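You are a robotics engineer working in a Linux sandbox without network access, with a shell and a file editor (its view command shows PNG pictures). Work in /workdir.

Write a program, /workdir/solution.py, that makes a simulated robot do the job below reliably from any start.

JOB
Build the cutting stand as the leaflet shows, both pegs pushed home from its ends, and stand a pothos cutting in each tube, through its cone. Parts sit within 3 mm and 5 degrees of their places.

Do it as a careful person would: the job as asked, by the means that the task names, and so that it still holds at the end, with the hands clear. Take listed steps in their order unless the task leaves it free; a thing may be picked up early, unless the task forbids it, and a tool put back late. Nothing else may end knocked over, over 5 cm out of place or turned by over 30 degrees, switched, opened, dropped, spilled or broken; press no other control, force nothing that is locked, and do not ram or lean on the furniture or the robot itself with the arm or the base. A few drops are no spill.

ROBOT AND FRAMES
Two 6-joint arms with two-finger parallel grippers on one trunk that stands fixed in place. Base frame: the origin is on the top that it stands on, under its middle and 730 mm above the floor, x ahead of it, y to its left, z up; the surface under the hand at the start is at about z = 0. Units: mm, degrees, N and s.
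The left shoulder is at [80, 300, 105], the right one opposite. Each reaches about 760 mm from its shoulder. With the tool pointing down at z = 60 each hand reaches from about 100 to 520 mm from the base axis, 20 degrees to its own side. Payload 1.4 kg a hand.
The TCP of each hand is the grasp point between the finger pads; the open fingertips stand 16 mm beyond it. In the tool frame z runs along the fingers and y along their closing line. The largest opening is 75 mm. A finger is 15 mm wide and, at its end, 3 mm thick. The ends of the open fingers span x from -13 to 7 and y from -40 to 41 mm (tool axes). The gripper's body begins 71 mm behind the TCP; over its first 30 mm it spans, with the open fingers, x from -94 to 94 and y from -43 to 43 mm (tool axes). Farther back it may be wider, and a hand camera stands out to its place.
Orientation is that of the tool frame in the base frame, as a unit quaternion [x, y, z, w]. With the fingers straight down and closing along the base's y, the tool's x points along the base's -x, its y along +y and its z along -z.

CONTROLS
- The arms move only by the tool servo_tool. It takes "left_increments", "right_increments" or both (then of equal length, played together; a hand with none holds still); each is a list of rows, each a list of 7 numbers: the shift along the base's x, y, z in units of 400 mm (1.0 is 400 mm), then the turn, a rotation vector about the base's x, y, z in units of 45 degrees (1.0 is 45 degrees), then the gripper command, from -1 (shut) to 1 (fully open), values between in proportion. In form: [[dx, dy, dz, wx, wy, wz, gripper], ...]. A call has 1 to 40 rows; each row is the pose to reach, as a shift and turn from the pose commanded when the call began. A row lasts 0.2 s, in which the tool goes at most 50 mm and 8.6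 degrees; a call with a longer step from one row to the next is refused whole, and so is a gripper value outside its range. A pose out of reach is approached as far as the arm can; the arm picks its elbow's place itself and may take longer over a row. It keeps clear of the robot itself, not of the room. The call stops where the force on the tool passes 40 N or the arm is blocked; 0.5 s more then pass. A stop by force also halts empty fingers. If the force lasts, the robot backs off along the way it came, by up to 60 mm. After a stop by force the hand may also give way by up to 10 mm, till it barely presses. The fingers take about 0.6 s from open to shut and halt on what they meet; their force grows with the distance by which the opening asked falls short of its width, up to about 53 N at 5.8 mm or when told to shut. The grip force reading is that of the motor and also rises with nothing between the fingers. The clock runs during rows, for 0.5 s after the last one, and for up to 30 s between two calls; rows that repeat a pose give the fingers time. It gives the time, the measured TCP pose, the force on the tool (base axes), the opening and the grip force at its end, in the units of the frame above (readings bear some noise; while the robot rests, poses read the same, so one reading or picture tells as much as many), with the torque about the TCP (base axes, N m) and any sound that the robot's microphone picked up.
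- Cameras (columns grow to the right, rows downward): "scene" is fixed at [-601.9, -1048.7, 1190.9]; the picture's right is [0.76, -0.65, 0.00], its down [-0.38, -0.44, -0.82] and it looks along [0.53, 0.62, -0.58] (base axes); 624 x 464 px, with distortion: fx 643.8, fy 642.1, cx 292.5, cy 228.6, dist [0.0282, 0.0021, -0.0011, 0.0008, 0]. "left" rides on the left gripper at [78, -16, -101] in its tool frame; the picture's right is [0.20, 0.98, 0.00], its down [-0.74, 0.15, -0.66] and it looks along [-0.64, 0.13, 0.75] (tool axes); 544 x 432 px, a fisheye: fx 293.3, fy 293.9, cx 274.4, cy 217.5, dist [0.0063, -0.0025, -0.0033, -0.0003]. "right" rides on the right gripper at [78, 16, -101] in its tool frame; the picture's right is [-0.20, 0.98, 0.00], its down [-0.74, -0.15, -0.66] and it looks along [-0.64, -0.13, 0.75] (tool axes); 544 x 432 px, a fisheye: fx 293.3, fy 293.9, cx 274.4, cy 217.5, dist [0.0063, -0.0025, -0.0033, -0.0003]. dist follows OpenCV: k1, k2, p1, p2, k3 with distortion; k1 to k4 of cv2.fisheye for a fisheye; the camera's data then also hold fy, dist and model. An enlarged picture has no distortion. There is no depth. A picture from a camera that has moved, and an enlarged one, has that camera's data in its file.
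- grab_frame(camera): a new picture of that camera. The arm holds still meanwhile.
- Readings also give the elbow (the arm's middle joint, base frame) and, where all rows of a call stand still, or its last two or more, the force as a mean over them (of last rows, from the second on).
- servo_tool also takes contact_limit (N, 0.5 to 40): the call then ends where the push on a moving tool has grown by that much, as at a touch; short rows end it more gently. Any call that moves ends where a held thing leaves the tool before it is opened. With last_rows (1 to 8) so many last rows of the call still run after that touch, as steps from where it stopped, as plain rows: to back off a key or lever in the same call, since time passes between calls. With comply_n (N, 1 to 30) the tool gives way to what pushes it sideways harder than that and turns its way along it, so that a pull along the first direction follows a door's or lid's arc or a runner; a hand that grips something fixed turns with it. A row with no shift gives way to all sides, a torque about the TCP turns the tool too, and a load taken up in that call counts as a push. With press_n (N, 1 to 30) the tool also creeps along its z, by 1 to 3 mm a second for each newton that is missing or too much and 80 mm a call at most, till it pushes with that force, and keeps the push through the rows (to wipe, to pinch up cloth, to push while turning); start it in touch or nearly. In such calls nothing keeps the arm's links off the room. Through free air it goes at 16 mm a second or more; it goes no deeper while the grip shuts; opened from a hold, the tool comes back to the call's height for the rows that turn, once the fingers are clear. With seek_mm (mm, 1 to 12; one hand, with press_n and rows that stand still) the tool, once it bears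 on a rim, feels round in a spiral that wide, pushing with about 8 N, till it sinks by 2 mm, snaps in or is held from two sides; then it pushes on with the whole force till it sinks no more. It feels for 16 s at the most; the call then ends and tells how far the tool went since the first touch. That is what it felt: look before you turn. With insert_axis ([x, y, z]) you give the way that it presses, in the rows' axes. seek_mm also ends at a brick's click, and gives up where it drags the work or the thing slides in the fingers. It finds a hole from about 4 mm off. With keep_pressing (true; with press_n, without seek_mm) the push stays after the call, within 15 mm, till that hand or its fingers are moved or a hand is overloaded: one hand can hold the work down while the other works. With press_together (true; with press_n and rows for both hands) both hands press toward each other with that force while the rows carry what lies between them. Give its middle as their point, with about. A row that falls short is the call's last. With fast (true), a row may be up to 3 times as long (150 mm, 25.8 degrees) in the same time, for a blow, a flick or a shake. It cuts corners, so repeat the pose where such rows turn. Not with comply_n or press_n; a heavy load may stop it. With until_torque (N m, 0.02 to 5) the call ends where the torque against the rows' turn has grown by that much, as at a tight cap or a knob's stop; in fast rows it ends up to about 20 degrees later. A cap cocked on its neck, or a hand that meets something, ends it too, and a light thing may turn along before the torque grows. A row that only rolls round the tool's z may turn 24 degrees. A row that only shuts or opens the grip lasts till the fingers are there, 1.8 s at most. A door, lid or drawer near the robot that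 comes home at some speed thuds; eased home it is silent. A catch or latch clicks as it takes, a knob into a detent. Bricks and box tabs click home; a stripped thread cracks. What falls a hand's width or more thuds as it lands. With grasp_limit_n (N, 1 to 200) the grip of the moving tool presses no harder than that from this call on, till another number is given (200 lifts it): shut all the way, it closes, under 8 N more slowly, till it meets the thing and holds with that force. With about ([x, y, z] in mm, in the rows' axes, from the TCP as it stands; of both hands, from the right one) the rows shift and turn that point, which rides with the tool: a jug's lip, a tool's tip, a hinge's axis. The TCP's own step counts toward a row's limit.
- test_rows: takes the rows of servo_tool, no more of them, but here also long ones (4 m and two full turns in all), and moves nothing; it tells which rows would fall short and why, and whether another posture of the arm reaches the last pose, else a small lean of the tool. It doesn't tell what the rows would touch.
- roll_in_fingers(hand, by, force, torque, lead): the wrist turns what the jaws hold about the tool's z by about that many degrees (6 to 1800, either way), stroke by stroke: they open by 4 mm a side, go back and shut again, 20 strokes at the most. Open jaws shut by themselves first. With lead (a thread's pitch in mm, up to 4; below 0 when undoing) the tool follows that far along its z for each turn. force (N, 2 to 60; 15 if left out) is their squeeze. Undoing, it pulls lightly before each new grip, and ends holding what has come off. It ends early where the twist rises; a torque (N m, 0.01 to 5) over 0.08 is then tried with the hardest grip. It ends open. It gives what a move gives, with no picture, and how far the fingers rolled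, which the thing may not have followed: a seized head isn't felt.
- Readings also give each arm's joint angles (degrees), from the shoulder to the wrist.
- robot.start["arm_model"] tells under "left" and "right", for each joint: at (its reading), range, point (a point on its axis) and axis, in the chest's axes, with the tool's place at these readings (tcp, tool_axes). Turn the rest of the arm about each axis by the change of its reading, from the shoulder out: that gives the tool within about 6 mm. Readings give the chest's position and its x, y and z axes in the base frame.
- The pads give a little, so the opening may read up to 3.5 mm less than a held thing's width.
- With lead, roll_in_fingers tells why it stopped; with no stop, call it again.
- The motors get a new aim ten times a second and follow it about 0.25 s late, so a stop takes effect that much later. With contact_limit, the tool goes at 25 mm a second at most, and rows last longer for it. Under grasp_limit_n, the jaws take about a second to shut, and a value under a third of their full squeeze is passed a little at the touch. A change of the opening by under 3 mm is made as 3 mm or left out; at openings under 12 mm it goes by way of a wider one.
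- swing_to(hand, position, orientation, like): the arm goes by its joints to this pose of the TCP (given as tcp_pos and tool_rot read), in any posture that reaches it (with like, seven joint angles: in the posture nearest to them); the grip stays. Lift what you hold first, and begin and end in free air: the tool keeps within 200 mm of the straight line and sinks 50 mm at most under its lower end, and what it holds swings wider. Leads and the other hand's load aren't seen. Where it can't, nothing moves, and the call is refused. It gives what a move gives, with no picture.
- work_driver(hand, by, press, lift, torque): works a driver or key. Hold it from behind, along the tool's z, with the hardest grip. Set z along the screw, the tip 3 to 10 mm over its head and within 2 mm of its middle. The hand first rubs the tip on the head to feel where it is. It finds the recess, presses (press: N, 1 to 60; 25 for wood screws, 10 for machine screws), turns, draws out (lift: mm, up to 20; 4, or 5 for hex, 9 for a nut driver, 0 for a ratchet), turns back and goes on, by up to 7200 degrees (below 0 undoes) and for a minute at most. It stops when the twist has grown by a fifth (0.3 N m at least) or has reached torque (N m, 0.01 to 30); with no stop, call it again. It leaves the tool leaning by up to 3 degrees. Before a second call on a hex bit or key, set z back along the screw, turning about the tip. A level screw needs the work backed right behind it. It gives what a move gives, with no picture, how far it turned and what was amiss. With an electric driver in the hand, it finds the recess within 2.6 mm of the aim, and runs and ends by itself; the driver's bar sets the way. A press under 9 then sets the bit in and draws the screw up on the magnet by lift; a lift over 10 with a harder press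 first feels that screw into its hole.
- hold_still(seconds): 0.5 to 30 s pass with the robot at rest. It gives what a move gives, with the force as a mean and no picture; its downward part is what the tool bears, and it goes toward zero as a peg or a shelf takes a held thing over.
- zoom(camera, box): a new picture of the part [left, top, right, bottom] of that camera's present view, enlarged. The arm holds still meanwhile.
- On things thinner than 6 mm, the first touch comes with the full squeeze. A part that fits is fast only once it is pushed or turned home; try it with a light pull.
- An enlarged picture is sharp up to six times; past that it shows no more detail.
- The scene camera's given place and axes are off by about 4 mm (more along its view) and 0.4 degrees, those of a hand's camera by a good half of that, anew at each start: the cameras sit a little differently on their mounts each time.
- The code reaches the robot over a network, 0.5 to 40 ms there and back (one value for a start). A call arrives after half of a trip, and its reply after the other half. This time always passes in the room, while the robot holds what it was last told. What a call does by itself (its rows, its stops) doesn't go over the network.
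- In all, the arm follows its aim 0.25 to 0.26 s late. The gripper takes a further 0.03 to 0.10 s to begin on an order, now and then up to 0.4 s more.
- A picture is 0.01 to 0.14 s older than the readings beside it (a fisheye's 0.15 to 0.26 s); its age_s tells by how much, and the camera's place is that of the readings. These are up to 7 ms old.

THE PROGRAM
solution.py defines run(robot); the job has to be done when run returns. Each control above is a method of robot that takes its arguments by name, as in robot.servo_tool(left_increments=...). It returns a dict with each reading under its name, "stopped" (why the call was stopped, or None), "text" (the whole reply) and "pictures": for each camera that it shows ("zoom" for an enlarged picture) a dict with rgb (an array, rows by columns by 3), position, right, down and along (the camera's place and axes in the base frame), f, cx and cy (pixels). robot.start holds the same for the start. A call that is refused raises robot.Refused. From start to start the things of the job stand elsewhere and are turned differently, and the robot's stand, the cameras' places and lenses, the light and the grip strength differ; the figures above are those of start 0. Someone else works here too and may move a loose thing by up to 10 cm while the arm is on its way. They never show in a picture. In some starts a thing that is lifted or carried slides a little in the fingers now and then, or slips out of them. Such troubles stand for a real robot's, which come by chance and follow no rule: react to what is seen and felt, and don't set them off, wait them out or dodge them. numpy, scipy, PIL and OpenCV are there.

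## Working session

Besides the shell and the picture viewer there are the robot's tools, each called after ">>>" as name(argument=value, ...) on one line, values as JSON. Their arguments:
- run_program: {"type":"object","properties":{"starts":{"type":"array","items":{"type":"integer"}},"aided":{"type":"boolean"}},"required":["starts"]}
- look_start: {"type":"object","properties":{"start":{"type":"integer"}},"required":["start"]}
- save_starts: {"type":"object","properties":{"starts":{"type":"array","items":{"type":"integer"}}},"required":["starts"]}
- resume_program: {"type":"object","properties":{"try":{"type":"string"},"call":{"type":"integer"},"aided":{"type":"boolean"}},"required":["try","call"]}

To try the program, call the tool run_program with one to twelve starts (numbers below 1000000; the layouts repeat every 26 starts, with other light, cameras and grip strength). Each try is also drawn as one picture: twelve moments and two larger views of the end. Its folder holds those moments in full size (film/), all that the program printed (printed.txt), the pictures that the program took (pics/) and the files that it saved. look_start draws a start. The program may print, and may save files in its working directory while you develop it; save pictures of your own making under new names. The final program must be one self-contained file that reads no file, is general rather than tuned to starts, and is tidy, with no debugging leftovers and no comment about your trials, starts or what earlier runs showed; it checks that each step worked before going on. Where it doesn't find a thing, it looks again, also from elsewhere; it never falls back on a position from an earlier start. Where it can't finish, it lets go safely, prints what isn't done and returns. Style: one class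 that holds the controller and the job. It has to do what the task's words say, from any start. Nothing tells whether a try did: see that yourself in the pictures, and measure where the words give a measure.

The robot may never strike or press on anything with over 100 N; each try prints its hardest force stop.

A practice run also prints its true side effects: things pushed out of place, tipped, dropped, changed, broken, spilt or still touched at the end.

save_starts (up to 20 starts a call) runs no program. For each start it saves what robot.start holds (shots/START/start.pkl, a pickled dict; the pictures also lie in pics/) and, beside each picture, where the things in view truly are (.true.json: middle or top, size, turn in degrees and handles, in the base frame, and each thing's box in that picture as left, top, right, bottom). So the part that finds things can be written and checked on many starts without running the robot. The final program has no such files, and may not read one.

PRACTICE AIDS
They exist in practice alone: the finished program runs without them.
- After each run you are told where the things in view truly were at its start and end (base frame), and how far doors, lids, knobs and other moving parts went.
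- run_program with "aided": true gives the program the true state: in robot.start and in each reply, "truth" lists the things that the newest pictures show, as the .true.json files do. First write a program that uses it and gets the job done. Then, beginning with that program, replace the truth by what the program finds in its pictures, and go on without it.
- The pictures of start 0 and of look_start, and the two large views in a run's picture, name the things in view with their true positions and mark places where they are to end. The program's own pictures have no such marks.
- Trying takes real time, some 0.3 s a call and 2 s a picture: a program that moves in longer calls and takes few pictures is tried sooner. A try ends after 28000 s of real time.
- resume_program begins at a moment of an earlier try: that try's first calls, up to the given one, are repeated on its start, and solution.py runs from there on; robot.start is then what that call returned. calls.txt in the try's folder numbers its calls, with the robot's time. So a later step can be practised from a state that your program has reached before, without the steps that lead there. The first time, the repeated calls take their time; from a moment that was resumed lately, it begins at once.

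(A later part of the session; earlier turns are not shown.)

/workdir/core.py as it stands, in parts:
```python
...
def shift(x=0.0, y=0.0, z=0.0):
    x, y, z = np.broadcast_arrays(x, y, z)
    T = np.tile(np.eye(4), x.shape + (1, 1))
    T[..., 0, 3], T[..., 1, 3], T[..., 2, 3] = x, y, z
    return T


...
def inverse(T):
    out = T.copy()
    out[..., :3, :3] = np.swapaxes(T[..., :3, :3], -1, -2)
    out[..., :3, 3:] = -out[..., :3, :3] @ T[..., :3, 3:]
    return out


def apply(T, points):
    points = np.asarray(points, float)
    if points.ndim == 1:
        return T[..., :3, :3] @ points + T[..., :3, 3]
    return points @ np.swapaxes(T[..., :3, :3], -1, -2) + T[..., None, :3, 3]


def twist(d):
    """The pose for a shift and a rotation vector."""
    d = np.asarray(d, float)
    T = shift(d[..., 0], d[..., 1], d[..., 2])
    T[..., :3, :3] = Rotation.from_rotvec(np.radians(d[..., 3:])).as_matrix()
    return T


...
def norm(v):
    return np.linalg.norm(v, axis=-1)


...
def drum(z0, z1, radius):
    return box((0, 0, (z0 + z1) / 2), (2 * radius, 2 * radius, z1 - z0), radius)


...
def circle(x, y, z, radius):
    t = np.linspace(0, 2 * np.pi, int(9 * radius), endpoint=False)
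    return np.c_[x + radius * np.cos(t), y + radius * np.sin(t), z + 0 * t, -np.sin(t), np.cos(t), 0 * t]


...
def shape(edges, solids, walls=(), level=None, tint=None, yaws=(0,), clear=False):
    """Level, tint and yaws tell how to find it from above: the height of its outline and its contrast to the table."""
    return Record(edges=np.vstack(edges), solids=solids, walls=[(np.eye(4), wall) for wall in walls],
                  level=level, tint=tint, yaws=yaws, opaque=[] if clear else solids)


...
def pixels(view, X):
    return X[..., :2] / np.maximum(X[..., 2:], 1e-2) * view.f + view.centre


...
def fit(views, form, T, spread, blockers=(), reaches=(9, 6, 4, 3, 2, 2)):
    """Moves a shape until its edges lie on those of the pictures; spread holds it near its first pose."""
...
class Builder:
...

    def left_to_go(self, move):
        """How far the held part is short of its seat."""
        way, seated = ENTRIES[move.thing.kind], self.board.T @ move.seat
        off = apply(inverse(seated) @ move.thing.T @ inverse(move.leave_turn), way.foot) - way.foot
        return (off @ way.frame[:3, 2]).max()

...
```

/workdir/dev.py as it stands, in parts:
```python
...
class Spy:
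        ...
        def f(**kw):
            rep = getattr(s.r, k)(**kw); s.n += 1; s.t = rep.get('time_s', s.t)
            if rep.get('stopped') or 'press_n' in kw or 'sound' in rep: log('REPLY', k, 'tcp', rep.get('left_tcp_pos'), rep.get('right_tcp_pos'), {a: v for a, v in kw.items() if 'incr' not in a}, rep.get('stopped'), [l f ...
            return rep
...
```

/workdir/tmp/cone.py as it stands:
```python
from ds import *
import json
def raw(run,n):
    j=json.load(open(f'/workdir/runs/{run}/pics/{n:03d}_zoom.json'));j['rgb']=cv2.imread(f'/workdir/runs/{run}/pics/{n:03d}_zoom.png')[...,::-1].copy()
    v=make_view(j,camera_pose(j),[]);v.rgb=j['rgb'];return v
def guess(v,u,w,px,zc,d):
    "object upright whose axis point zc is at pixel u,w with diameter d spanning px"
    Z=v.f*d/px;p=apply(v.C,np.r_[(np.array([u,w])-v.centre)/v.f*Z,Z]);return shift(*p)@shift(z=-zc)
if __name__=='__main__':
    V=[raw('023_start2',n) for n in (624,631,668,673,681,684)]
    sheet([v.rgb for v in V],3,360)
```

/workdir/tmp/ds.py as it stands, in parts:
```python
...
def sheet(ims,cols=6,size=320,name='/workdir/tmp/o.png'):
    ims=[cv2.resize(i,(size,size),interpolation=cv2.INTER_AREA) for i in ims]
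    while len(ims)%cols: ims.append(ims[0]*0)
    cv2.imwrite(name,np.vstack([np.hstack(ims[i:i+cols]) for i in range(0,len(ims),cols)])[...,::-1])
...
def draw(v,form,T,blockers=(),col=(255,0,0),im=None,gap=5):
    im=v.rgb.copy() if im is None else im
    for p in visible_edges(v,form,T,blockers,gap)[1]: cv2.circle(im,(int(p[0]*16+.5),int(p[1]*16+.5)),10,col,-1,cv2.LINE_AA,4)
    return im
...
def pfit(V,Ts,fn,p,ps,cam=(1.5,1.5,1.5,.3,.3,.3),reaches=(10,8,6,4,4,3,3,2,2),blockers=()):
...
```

View /workdir/tmp/o.png

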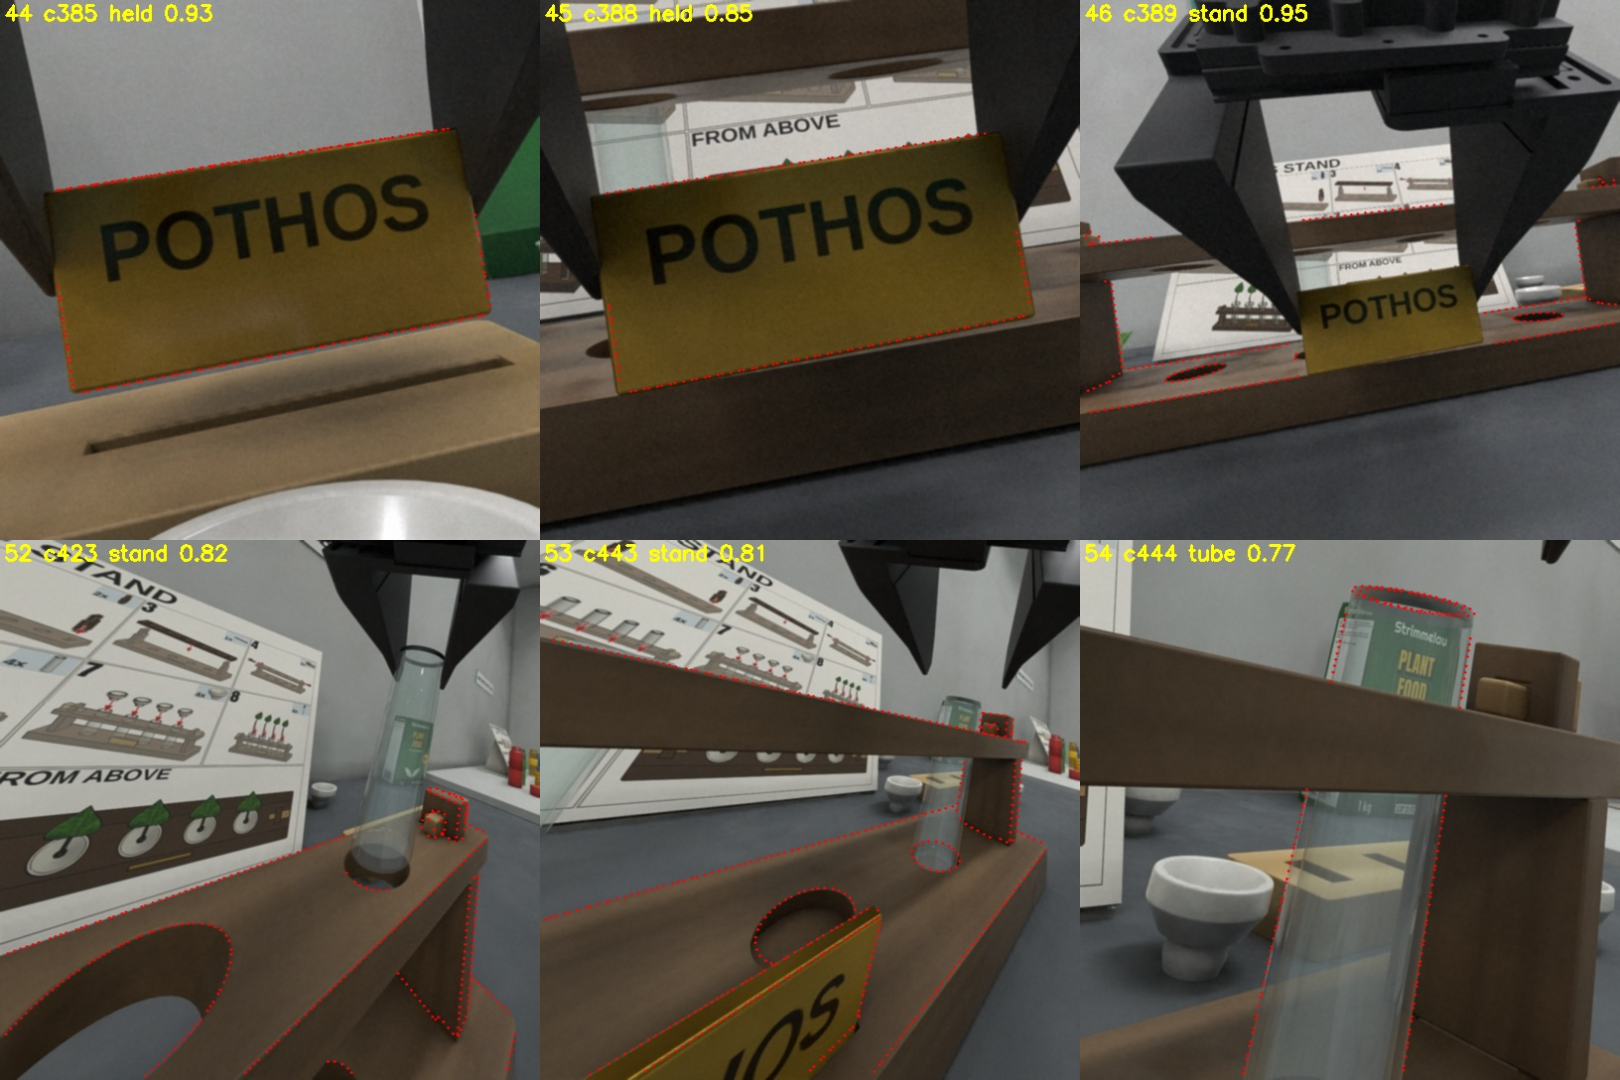

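```bash
cd /workdir; for s in 2 9 7; do echo "## $s"; awk '/CHECKPOINT take tube/{f=1} /CHECKPOINT take cone/{f=0} f' runs/023_start$s/log.txt | grep -E "CHECKPOINT|left_to_go|held pic" | sed -e 's/^\[\([0-9]*\) [0-9]*s\]/\1/' -e 's/CHECKPOINT take \([a-z0-9]*\).*\(left\|right\) cost.*\(lean [0-9]*\).*/\1 \2 \3/' -e 's/left_to_go/L/' -e 's/ w .*//' | cut -c1-90 | head -48; done
```

```text
## 2
406 tube17 left lean 70
419 held pic 50 share 0.70 n 200 slid [ 0.2  0.2 -1.  -0.1  0.1  0.3]
422 held pic 51 share 0.76 n 215 slid [ 0.3  0.  -0.3  0.  -0.3 -0.1]
429 L 71.4 [-2.4 -0.5 71.4 -0.2  0.7 -0. ] F [0.5, -0.1, -0.8]
430 L 64.0 [ 1.   0.1 64.   0.4 -0.4 -0.3] F [1.9, -2.2, 0.3]
431 L 55.0 [-3.7 -1.7 55.  -0.4  0.9  0.1] F [0.6, 0.0, 0.0]
432 L 45.3 [ 0.1  0.3 45.3  0.3 -0.3  0. ] F [-0.1, 0.8, -0.1]
433 L 34.3 [-5.1 -1.9 34.3 -0.5  1.3  0.2] F [1.4, 0.5, 0.6]
434 L 26.8 [ 0.1  0.9 26.8  0.5 -0.3 -0. ] F [0.2, 0.1, 0.5]
435 L 16.1 [-4.6 -3.8 16.1 -0.6  1.2 -0.1] F [0.5, -0.1, -1.2]
436 L 7.5 [-0.   0.   7.5  0.3 -0.3 -0.2] F [0.3, -0.5, 0.8]
437 L 2.2 [-2.3 -0.6  2.2 -0.3  0.4  0.2] F [-0.2, 1.6, -0.1]
438 L -1.3 [-2.4 -1.5 -1.3 -0.1  0.5 -0.1] F [-0.5, -0.1, 1.9]
445 tube16 right lean 30
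458 held pic 56 share 0.73 n 191 slid [-0.2  0.5  0.3  0.2  0.1 -0.2]
461 held pic 57 share 0.68 n 177 slid [ 0.1 -0.1 -0.2  0.  -0.   0. ]
468 L 74.1 [ 0.2 -1.1 74.1 -0.4 -0.2 -0. ] F [1.5, 0.4, 0.9]
469 L 58.9 [-0.4  0.  58.9  0.1  0.2 -0.1] F [0.3, 0.6, 1.0]
470 L 41.2 [-0.1  0.4 41.2  0.1  0.3 -0.1] F [0.3, 0.1, -0.2]
471 L 23.6 [-0.2  1.  23.6  0.2  0.2 -0.3] F [-0.1, 0.5, 0.2]
472 L 17.7 [ 0.1 -1.8 17.7 -0.4 -0.2  0.1] F [-1.9, -0.6, -0.6]
473 L 3.9 [-0.5  0.7  3.9  0.1  0.2 -0.1] F [1.6, 0.0, 0.3]
474 L 0.3 [ 0.7 -1.1  0.3 -0.2 -0.1 -0.1] F [0.3, 0.0, 0.2]
481 tube19 right lean 60
492 held pic 62 share 0.74 n 219 slid [-0.5  0.3  0.2  0.1  0.3 -0.2]
495 held pic 63 share 0.76 n 220 slid [ 0.2 -0.  -0.3 -0.  -0.1  0.1]
502 L 71.9 [ 1.6 -1.5 71.9 -0.6 -0.4 -0.2] F [-0.8, 0.0, -0.5]
503 L 61.8 [ 0.2  0.7 61.8  0.2  0.1 -0.1] F [0.8, 1.0, 0.7]
504 L 52.2 [ 3.7 -2.5 52.2 -0.8 -0.9 -0. ] F [0.5, -0.2, -0.5]
505 L 42.6 [-0.1 -0.3 42.6  0.1  0.1  0.2] F [1.0, 1.1, 0.8]
506 L 35.0 [ 2.7 -3.  35.  -0.7 -0.7  0.1] F [-0.9, -0.1, -1.2]
507 L 23.9 [ 0.5  0.5 23.9  0.1  0.1 -0.1] F [-0.4, 0.4, 0.7]
508 L 15.5 [ 3.4 -2.6 15.5 -0.7 -0.8 -0.2] F [2.0, 2.7, 1.1]
509 L 3.9 [-0.7 -0.7  3.9 -0.1  0.3  0.2] F [-0.9, -0.4, 0.4]
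510 L -0.5 [ 2.6 -1.6 -0.5 -0.3 -0.2 -0.1] F [-0.4, -0.1, -0.2]
517 tube18 left lean 60
529 held pic 68 share 0.73 n 212 slid [ 0.8  0.  -0.  -0.   0.3  0. ]
532 held pic 69 share 0.73 n 215 slid [ 0.1  0.1 -0.2  0.   0.1 -0.1]
539 L 73.0 [-1.8 -1.8 73.  -0.5  0.4  0.1] F [0.7, -0.5, 0.5]
540 L 62.3 [ 0.5  0.2 62.3  0.2 -0.2 -0.1] F [0.7, -0.1, -0.3]
541 L 52.2 [-4.  -4.3 52.2 -1.1  1.   0.2] F [-0.4, -0.3, -0.6]
542 L 41.9 [-0.2 -1.3 41.9 -0.1  0.  -0.1] F [0.7, -1.0, 0.5]
543 L 23.9 [-0.3 -0.1 23.9  0.1 -0.1  0. ] F [0.3, -0.1, 0.3]
544 L 15.6 [-2.3 -3.6 15.6 -0.8  0.5 -0. ] F [0.3, 0.0, -0.8]
545 L 5.5 [ 0.4  0.6  5.5  0.3 -0.2  0. ] F [-0.3, -0.4, 0.9]
546 L 5.4 [ 0.6  0.8  5.4  0.2 -0.2  0. ] F [0.4, -1.3, 1.0]
547 L 4.7 [-0.4  0.1  4.7  0.1 -0.1  0.2] F [0.1, -0.7, 3.1]
551 held pic 71 share 0.75 n 224 slid [-0.2 -0.   0.2 -0.2 -1.3  0.4]
## 9
535 tube17 left lean 60
548 held pic 73 share 0.57 n 162 slid [-0.9  0.1  0.6 -0.2  0.5  0.3]
551 held pic 74 share 0.70 n 199 slid [ 3.6 -0.3  0.5  0.  -0.2  0. ]
558 L 72.6 [-1.1 -2.  72.6 -0.5  0.4 -0.1] F [0.9, -0.8, -0.9]
559 L 60.4 [ 0.1 -0.6 60.4  0.2 -0.1 -0.1] F [0.3, 1.2, -0.9]
560 L 43.2 [ 0.7 -0.7 43.2  0.3 -0.1 -0.2] F [1.2, -0.2, 0.1]
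561 L 35.1 [-2.3 -2.7 35.1 -0.6  0.6  0.1] F [0.2, -0.5, -1.4]
562 L 25.5 [ 0.3  0.1 25.5  0.3 -0.1 -0.1] F [0.3, -0.2, -0.5]
563 L 17.2 [-1.9 -3.1 17.2 -0.6  0.4 -0. ] F [0.5, 0.7, -0.6]
564 L 6.8 [ 0.2 -0.6  6.8  0.3 -0.3 -0.1] F [-0.2, -0.6, 0.5]
565 L 1.5 [-2.2 -2.3  1.5 -0.5  0.4  0.1] F [1.1, -1.1, 0.5]
572 tube19 left lean 60
586 held pic 79 share 0.74 n 214 slid [-0.2  0.  -0.6 -0.1  0.4  0.1]
589 held pic 80 share 0.70 n 202 slid [ 0.8 -0.1 -1.1 -0.1 -0.4  0.1]
595 L 72.0 [-1.  -2.  72.  -0.5  0.4 -0.2] F [-0.4, 0.4, -1.2]
596 L 60.6 [-0.5  0.3 60.6  0.  -0.1  0.1] F [0.5, 0.2, 0.6]
597 L 44.0 [-0.8  1.3 44.   0.2  0.1  0.2] F [1.5, -0.4, -0.7]
598 L 36.2 [-0.7 -2.3 36.2 -0.6  0.4 -0.3] F [-0.1, 0.0, -0.6]
599 L 23.3 [-0.2  1.3 23.3  0.3 -0.1 -0. ] F [0.4, 0.0, 0.2]
600 L 13.9 [-2.5 -1.2 13.9 -0.5  0.4  0.2] F [0.3, 0.2, -1.6]
601 L 6.9 [-0.9  1.6  6.9  0.3 -0.   0.1] F [0.4, -1.8, -0.1]
602 L 0.8 [-1.1 -2.   0.8 -0.5  0.3 -0.3] F [-0.2, -0.4, 0.4]
609 tube18 left lean 60
621 held pic 85 share 0.74 n 212 slid [-0.3 -0.2  0.3 -0.5  0.5  0.8]
624 held pic 86 share 0.67 n 193 slid [ 2.8  0.1  1.4  0.1  0.  -0.1]
631 L 71.7 [-1.6 -1.6 71.7 -0.5  0.3  0.1] F [0.6, 0.1, -1.4]
632 L 60.9 [ 0.4  0.5 60.9  0.2 -0.1 -0.1] F [1.3, -0.7, 1.7]
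633 L 42.8 [ 0.7  0.2 42.8  0.4 -0.3  0. ] F [0.4, -1.4, -0.4]
634 L 34.2 [-2.1 -2.4 34.2 -0.7  0.4 -0.1] F [0.7, -1.5, -0.9]
635 L 24.0 [-1.2  0.6 24.   0.3  0.   0.3] F [-0.4, 0.0, 0.7]
636 L 17.0 [-1.5 -2.6 17.  -0.5  0.3 -0.1] F [0.8, -1.3, 0.5]
637 L 5.1 [-0.6  0.7  5.1  0.3 -0.2  0.2] F [0.1, 0.7, 0.9]
638 L -2.5 [-1.1 -2.9 -2.5 -0.5  0.3 -0.2] F [-0.2, 0.5, -1.2]
657 cutting22 left lean 90
679 tube16 right lean 60
693 held pic 98 share 0.73 n 218 slid [-0.2  0.2 -0.   0.4  0.3 -0.8]
696 held pic 99 share 0.61 n 174 slid [ 4.9 -0.4  7.4 -0.2 -1.6  0.2]
701 L 79.3 [-1.6  2.4 79.3  0.6  0.3  0.2] F [0.3, -0.3, 0.1]
705 held pic 101 share 0.72 n 223 slid [ 4.8  0.7 -4.8  0.2 -3.  -0.4]
710 L 77.8 [ 0.2  0.7 77.8  0.3  0.1 -0.1] F [0.6, 0.4, -1.3]
711 L 64.1 [-3.   4.  64.1  1.   0.4  0.4] F [0.8, 0.2, 0.3]
712 L 59.0 [ 0.3  0.7 59.  -0.1 -0.1 -0.1] F [3.2, -0.1, 0.4]
713 L 43.3 [ 0.1  1.  43.3  0.3  0.  -0.1] F [0.9, 0.7, 0.5]
714 L 37.3 [ 1.5 -0.7 37.3 -0.3 -0.3 -0.3] F [1.5, -0.2, -0.1]
715 L 23.2 [-0.1  0.3 23.2  0.4 -0.  -0. ] F [0.0, 0.9, 0.1]
716 L 16.7 [ 1.2 -2.  16.7 -0.4 -0.4 -0.1] F [1.6, 0.6, -0.3]
717 L 3.3 [-0.4  0.5  3.3  0.1 -0.   0.1] F [0.0, -1.2, -0.4]
718 L -1.1 [ 1.3 -0.9 -1.1 -0.  -0.2 -0. ] F [0.5, 0.3, -0.8]
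## 7
436 tube16 right lean 60
449 held pic 56 share 0.66 n 190 slid [ 0.8 -0.6  1.4 -0.3  0.7  0.5]
452 held pic 57 share 0.62 n 182 slid [-2.3 -0.2 -2.1 -0.1 -0.   0.2]
458 L 73.9 [ 0.5 -0.1 73.9 -0.1 -0.2  0. ] F [0.8, 0.4, 0.2]
459 L 63.7 [-0.3  0.4 63.7  0.2  0.2 -0.2] F [1.0, 0.3, 0.9]
460 L 56.4 [ 1.  -2.9 56.4 -0.6 -0.4  0. ] F [0.2, 0.3, 0.0]
461 L 43.0 [-0.2  0.7 43.   0.2  0.1 -0.1] F [0.7, 0.6, 0.1]
462 L 36.0 [ 0.1 -1.7 36.  -0.7 -0.3  0.1] F [0.8, 0.4, -1.4]
463 L 24.0 [-0.2  1.5 24.   0.7  0.5 -0.3] F [1.0, 1.1, 0.9]
464 L 18.1 [ 0.8 -1.7 18.1 -0.4 -0.2 -0.1] F [1.7, 1.8, -0.5]
465 L 6.8 [-0.8  2.6  6.8  1.   0.4 -0.2] F [0.6, -1.0, 0.4]
466 L 0.8 [-0.1 -2.2  0.8 -0.4 -0.3  0.2] F [1.8, 0.4, -0.4]
473 tube17 left lean 60
486 held pic 62 share 0.68 n 193 slid [-0.   0.4 -0.   0.3  0.3 -0.5]
489 held pic 63 share 0.71 n 201 slid [ 0.   0.1 -0.   0.1  0.2 -0.1]
496 L 72.6 [-1.  -1.5 72.6 -0.4  0.4 -0.2] F [0.0, 0.2, -0.4]
497 L 61.8 [ 0.6  0.6 61.8  0.3 -0.3 -0.1] F [0.1, -0.3, 1.0]
498 L 53.5 [-3.2 -1.7 53.5 -0.5  0.5  0.2] F [-0.7, 0.2, -1.9]
499 L 43.3 [-0.3  0.4 43.3  0.5 -0.1 -0.1] F [0.4, -0.3, 0.9]
500 L 34.1 [-2.2 -3.  34.1 -0.7  0.6 -0.1] F [0.0, 0.4, -2.0]
501 L 23.6 [-0.4  1.1 23.6  0.2 -0.  -0.1] F [0.5, -0.2, 1.0]
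502 L 14.3 [-3.8 -2.4 14.3 -0.7  0.8  0.1] F [0.2, -0.4, -1.4]
503 L 5.3 [ 0.1  0.1  5.3  0.2 -0.1 -0. ] F [-0.1, 0.8, 0.5]
504 L -0.0 [-2.1 -1.6 -0.  -0.4  0.4 -0. ] F [0.5, -0.8, 1.1]
511 tube18 left lean 60
523 held pic 68 share 0.80 n 239 slid [-0.1  0.4 -0.1  0.3  0.2 -0.5]
526 held pic 69 share 0.72 n 212 slid [ 0.1  0.1  0.   0.1  0.2 -0.1]
533 L 72.5 [-0.5 -2.4 72.5 -0.5  0.1 -0.3] F [-0.8, -0.8, -1.2]
534 L 59.9 [-1.3  0.3 59.9  0.1  0.   0.4] F [1.2, -1.2, 0.5]
535 L 41.4 [ 0.5 -0.5 41.4  0.  -0.1 -0. ] F [0.9, -1.0, -0.2]
536 L 23.8 [ 0.8 -0.6 23.8  0.  -0.1 -0.2] F [0.1, 0.3, -1.4]
537 L 16.5 [-2.5 -2.3 16.5 -0.5  0.4  0.3] F [0.5, -0.7, 0.3]
538 L 4.7 [ 0.9 -0.1  4.7  0.2 -0.1 -0.1] F [0.7, -0.2, 0.1]
539 L -0.3 [-0.3 -2.4 -0.3 -0.4 -0.1 -0.1] F [-0.7, -0.4, 0.4]
546 tube19 left lean 60
558 held pic 74 share 0.75 n 213 slid [-0.2  0.5  0.3 -0.3  0.2  0.5]
561 held pic 75 share 0.72 n 204 slid [ 0.1 -0.1 -0.  -0.   0.1  0. ]
568 L 72.5 [-1.6 -1.7 72.5 -0.3  0.2  0.3] F [0.4, -0.4, -0.7]
569 L 60.3 [-0.1  0.5 60.3  0.2  0.   0.1] F [1.2, -0.6, 0.5]
570 L 42.0 [-0.4  0.9 42.   0.4 -0.   0.3] F [1.9, -0.3, 0.2]
571 L 34.3 [-1.2 -2.6 34.3 -0.6  0.3  0.1] F [0.1, -0.7, -0.5]
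572 L 22.3 [-0.7  0.2 22.3  0.2 -0.1  0.2] F [0.9, -0.1, -0.1]
573 L 5.0 [ 0.3  0.   5.   0.3 -0.2 -0. ] F [-0.3, -0.5, 0.2]
574 L -0.0 [-1.6 -1.7 -0.  -0.2  0.3  0.4] F [-0.1, -0.6, -0.6]
```

```bash
cd /workdir; python3 - <<'EOF'
import re
L=[l for l in open('runs/023_start2/calls.txt')]
print(len(L)); print(''.join(L[440:446])[:600])
z=[l.split()[0] for l in L if 'zoom' in l]
import os
P=sorted(f for f in os.listdir('runs/023_start2/pics') if f.endswith('zoom.png'))
print(len(z),len(P)); print([(a,b[:3]) for a,b in zip(z,P)][-52:-20])
EOF
```

```text
681
441 977.5 s servo_tool
442 981.5 s servo_tool
443 981.5 s zoom
444 981.8 s zoom
445 983.8 s hold_still
446 988.9 s servo_tool

152 152
[('388', '436'), ('389', '437'), ('404', '453'), ('405', '454'), ('411', '460'), ('419', '469'), ('422', '472'), ('423', '473'), ('443', '494'), ('444', '495'), ('450', '501'), ('458', '510'), ('461', '513'), ('462', '514'), ('479', '532'), ('480', '533'), ('485', '538'), ('492', '545'), ('495', '548'), ('496', '549'), ('515', '569'), ('516', '570'), ('522', '576'), ('529', '584'), ('532', '587'), ('533', '588'), ('551', '607'), ('552', '608'), ('568', '624'), ('569', '625'), ('575', '631'), ('583', '640')]
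```

```bash
cd /workdir/tmp; cat > t1.py <<'EOF'
from cone import *
V=[raw('023_start2',n) for n in (460,469,501,510,513,538)]
sheet([np.rot90((255*(v.rgb/255.)**.7).astype(np.uint8),2) for v in V],3,544)
EOF
python3 t1.py
```

```text
(no output)
```

View /workdir/tmp/o.png

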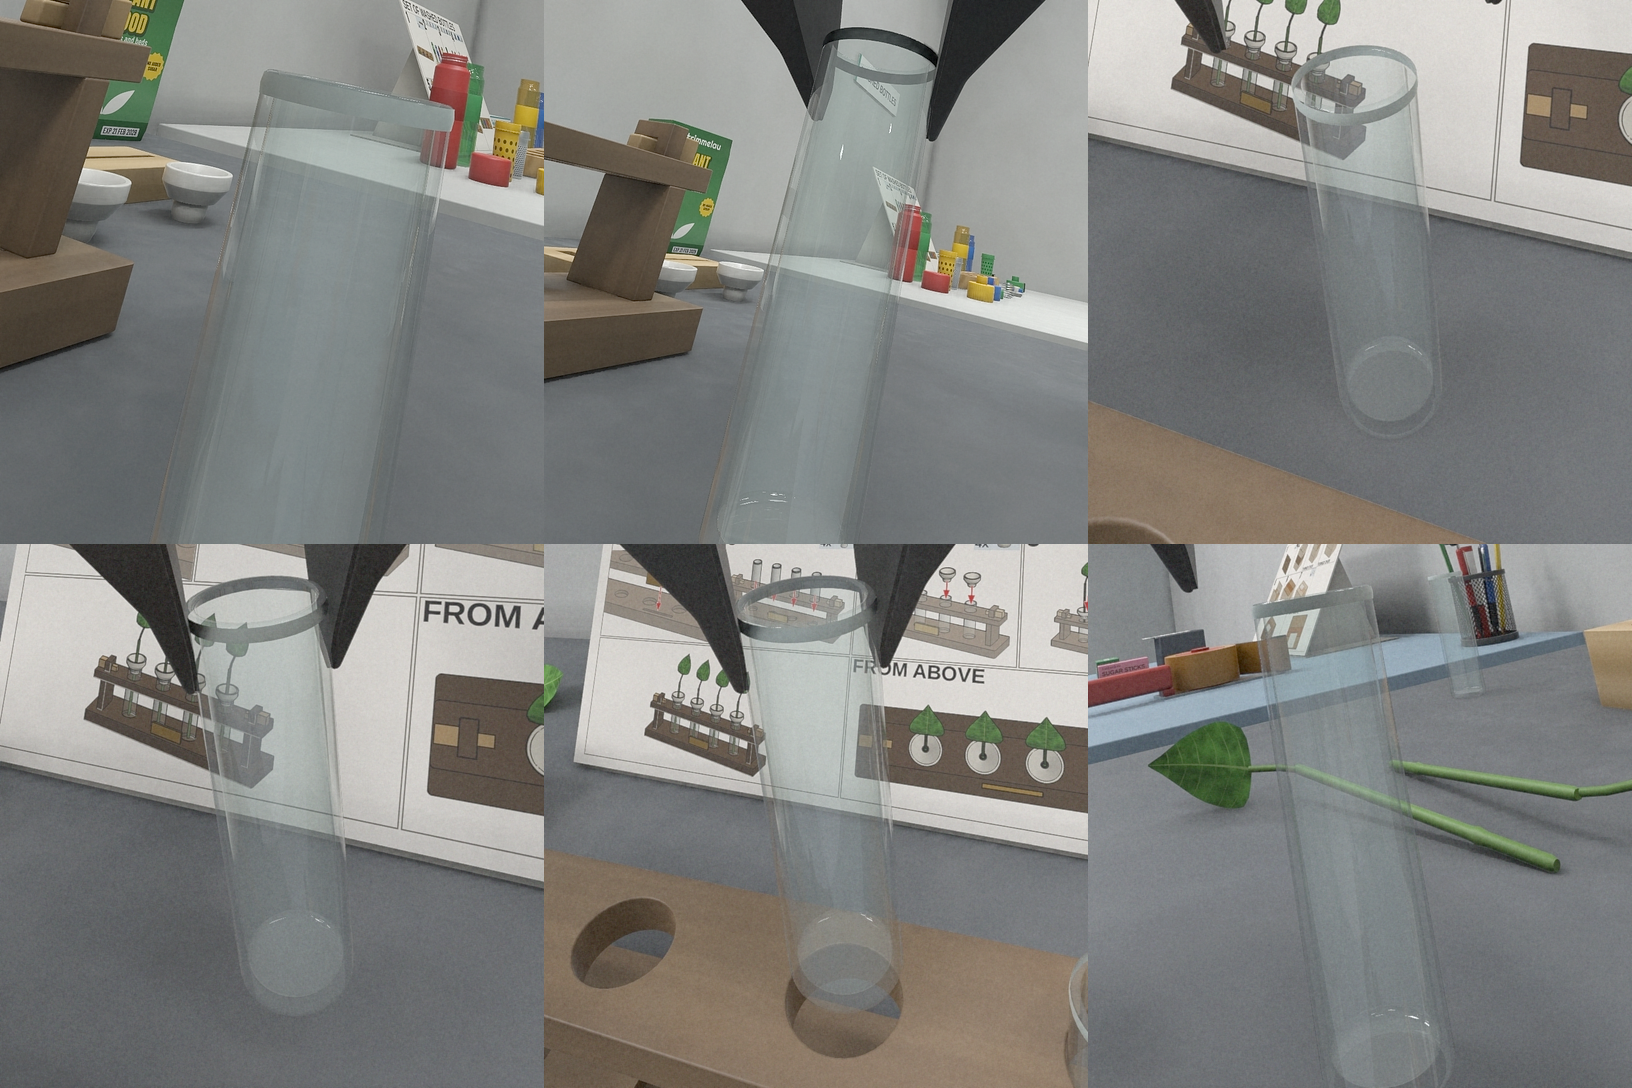

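```bash
cd /workdir/tmp; cat > t2.py <<'EOF'
from cone import *
N=(460,469,501,510,513,538)
V=[raw('023_start2',n) for n in N]
# rim centre (rotated picture), rim width, floor centre
G=[(356,87,192,None),(336,48,117,None),(267,78,125,(302,378)),(258,57,140,(296,410)),(265,58,139,(303,408)),(226,51,121,(307,498))]
def form(p):
    zr,ri,zf,rf,zb,rb,r=p
    return shape([circle(0,0,105,15.05),circle(0,0,105,ri),circle(0,0,zr,15.05),circle(0,0,zf,rf),circle(0,0,zb,rb)],[drum(0,105,15)],[(5,r,100,r)],clear=True)
p=np.array([101.5,12.8,4.7,11.76,1,13.5,15])
Ts=[]
from scipy.optimize import least_squares
for v,(u,w,px,fl) in zip(V,G):
    T=guess(v,543-u,543-w,px,105,30.1)
    Z=apply(inverse(v.C),apply(T,(0,0,105)));T=shift(*(v.C[:3,:3]@Z*(norm(Z)/Z[2])**.5-v.C[:3,:3]@Z))@T
    if fl:
        r=least_squares(lambda a:np.r_[pixels(v,apply(inverse(v.C)@T@shift(z=105)@twist([0,0,0,*a,0]),(0,0,-100.3)))-(543-np.array(fl)),a],[0,0]);T=T@shift(z=105)@twist([0,0,0,*r.x,0])@shift(z=-105)
    R=[fit([v],form(p),T@shift(z=105)@twist(np.r_[np.random.normal(size=3)*2,np.random.normal(size=2)*1.5,0])@shift(z=-105),(6,6,6,4,4,1),(),(12,9,6,4,3,2,2)) for _ in range(60)]
    r=max(R,key=lambda r:r.share);print(r.share);Ts.append(r.T)
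p,Ts=pfit(V,Ts,form,p,[1,.5,1,1,1,1,.3],cam=(5,5,5,4,4,1),reaches=(8,6,4,3,3,2,2,2))
sheet([np.rot90(draw(v,form(p),T),2) for v,T in zip(V,Ts)],3,500)
EOF
time python3 t2.py
```

```text
0.725
0.6262626262626263
0.6666666666666666
0.6365740740740741
0.4900990099009901
0.7727272727272727
p [101.91  12.59   5.22  12.09   0.89  13.59  14.99] 
sd [0.04 0.08 0.36 0.07 0.39 0.08 0.05] share 0.6854384553499597
real	0m6.216s
user	0m6.616s
sys	0m0.118s
```

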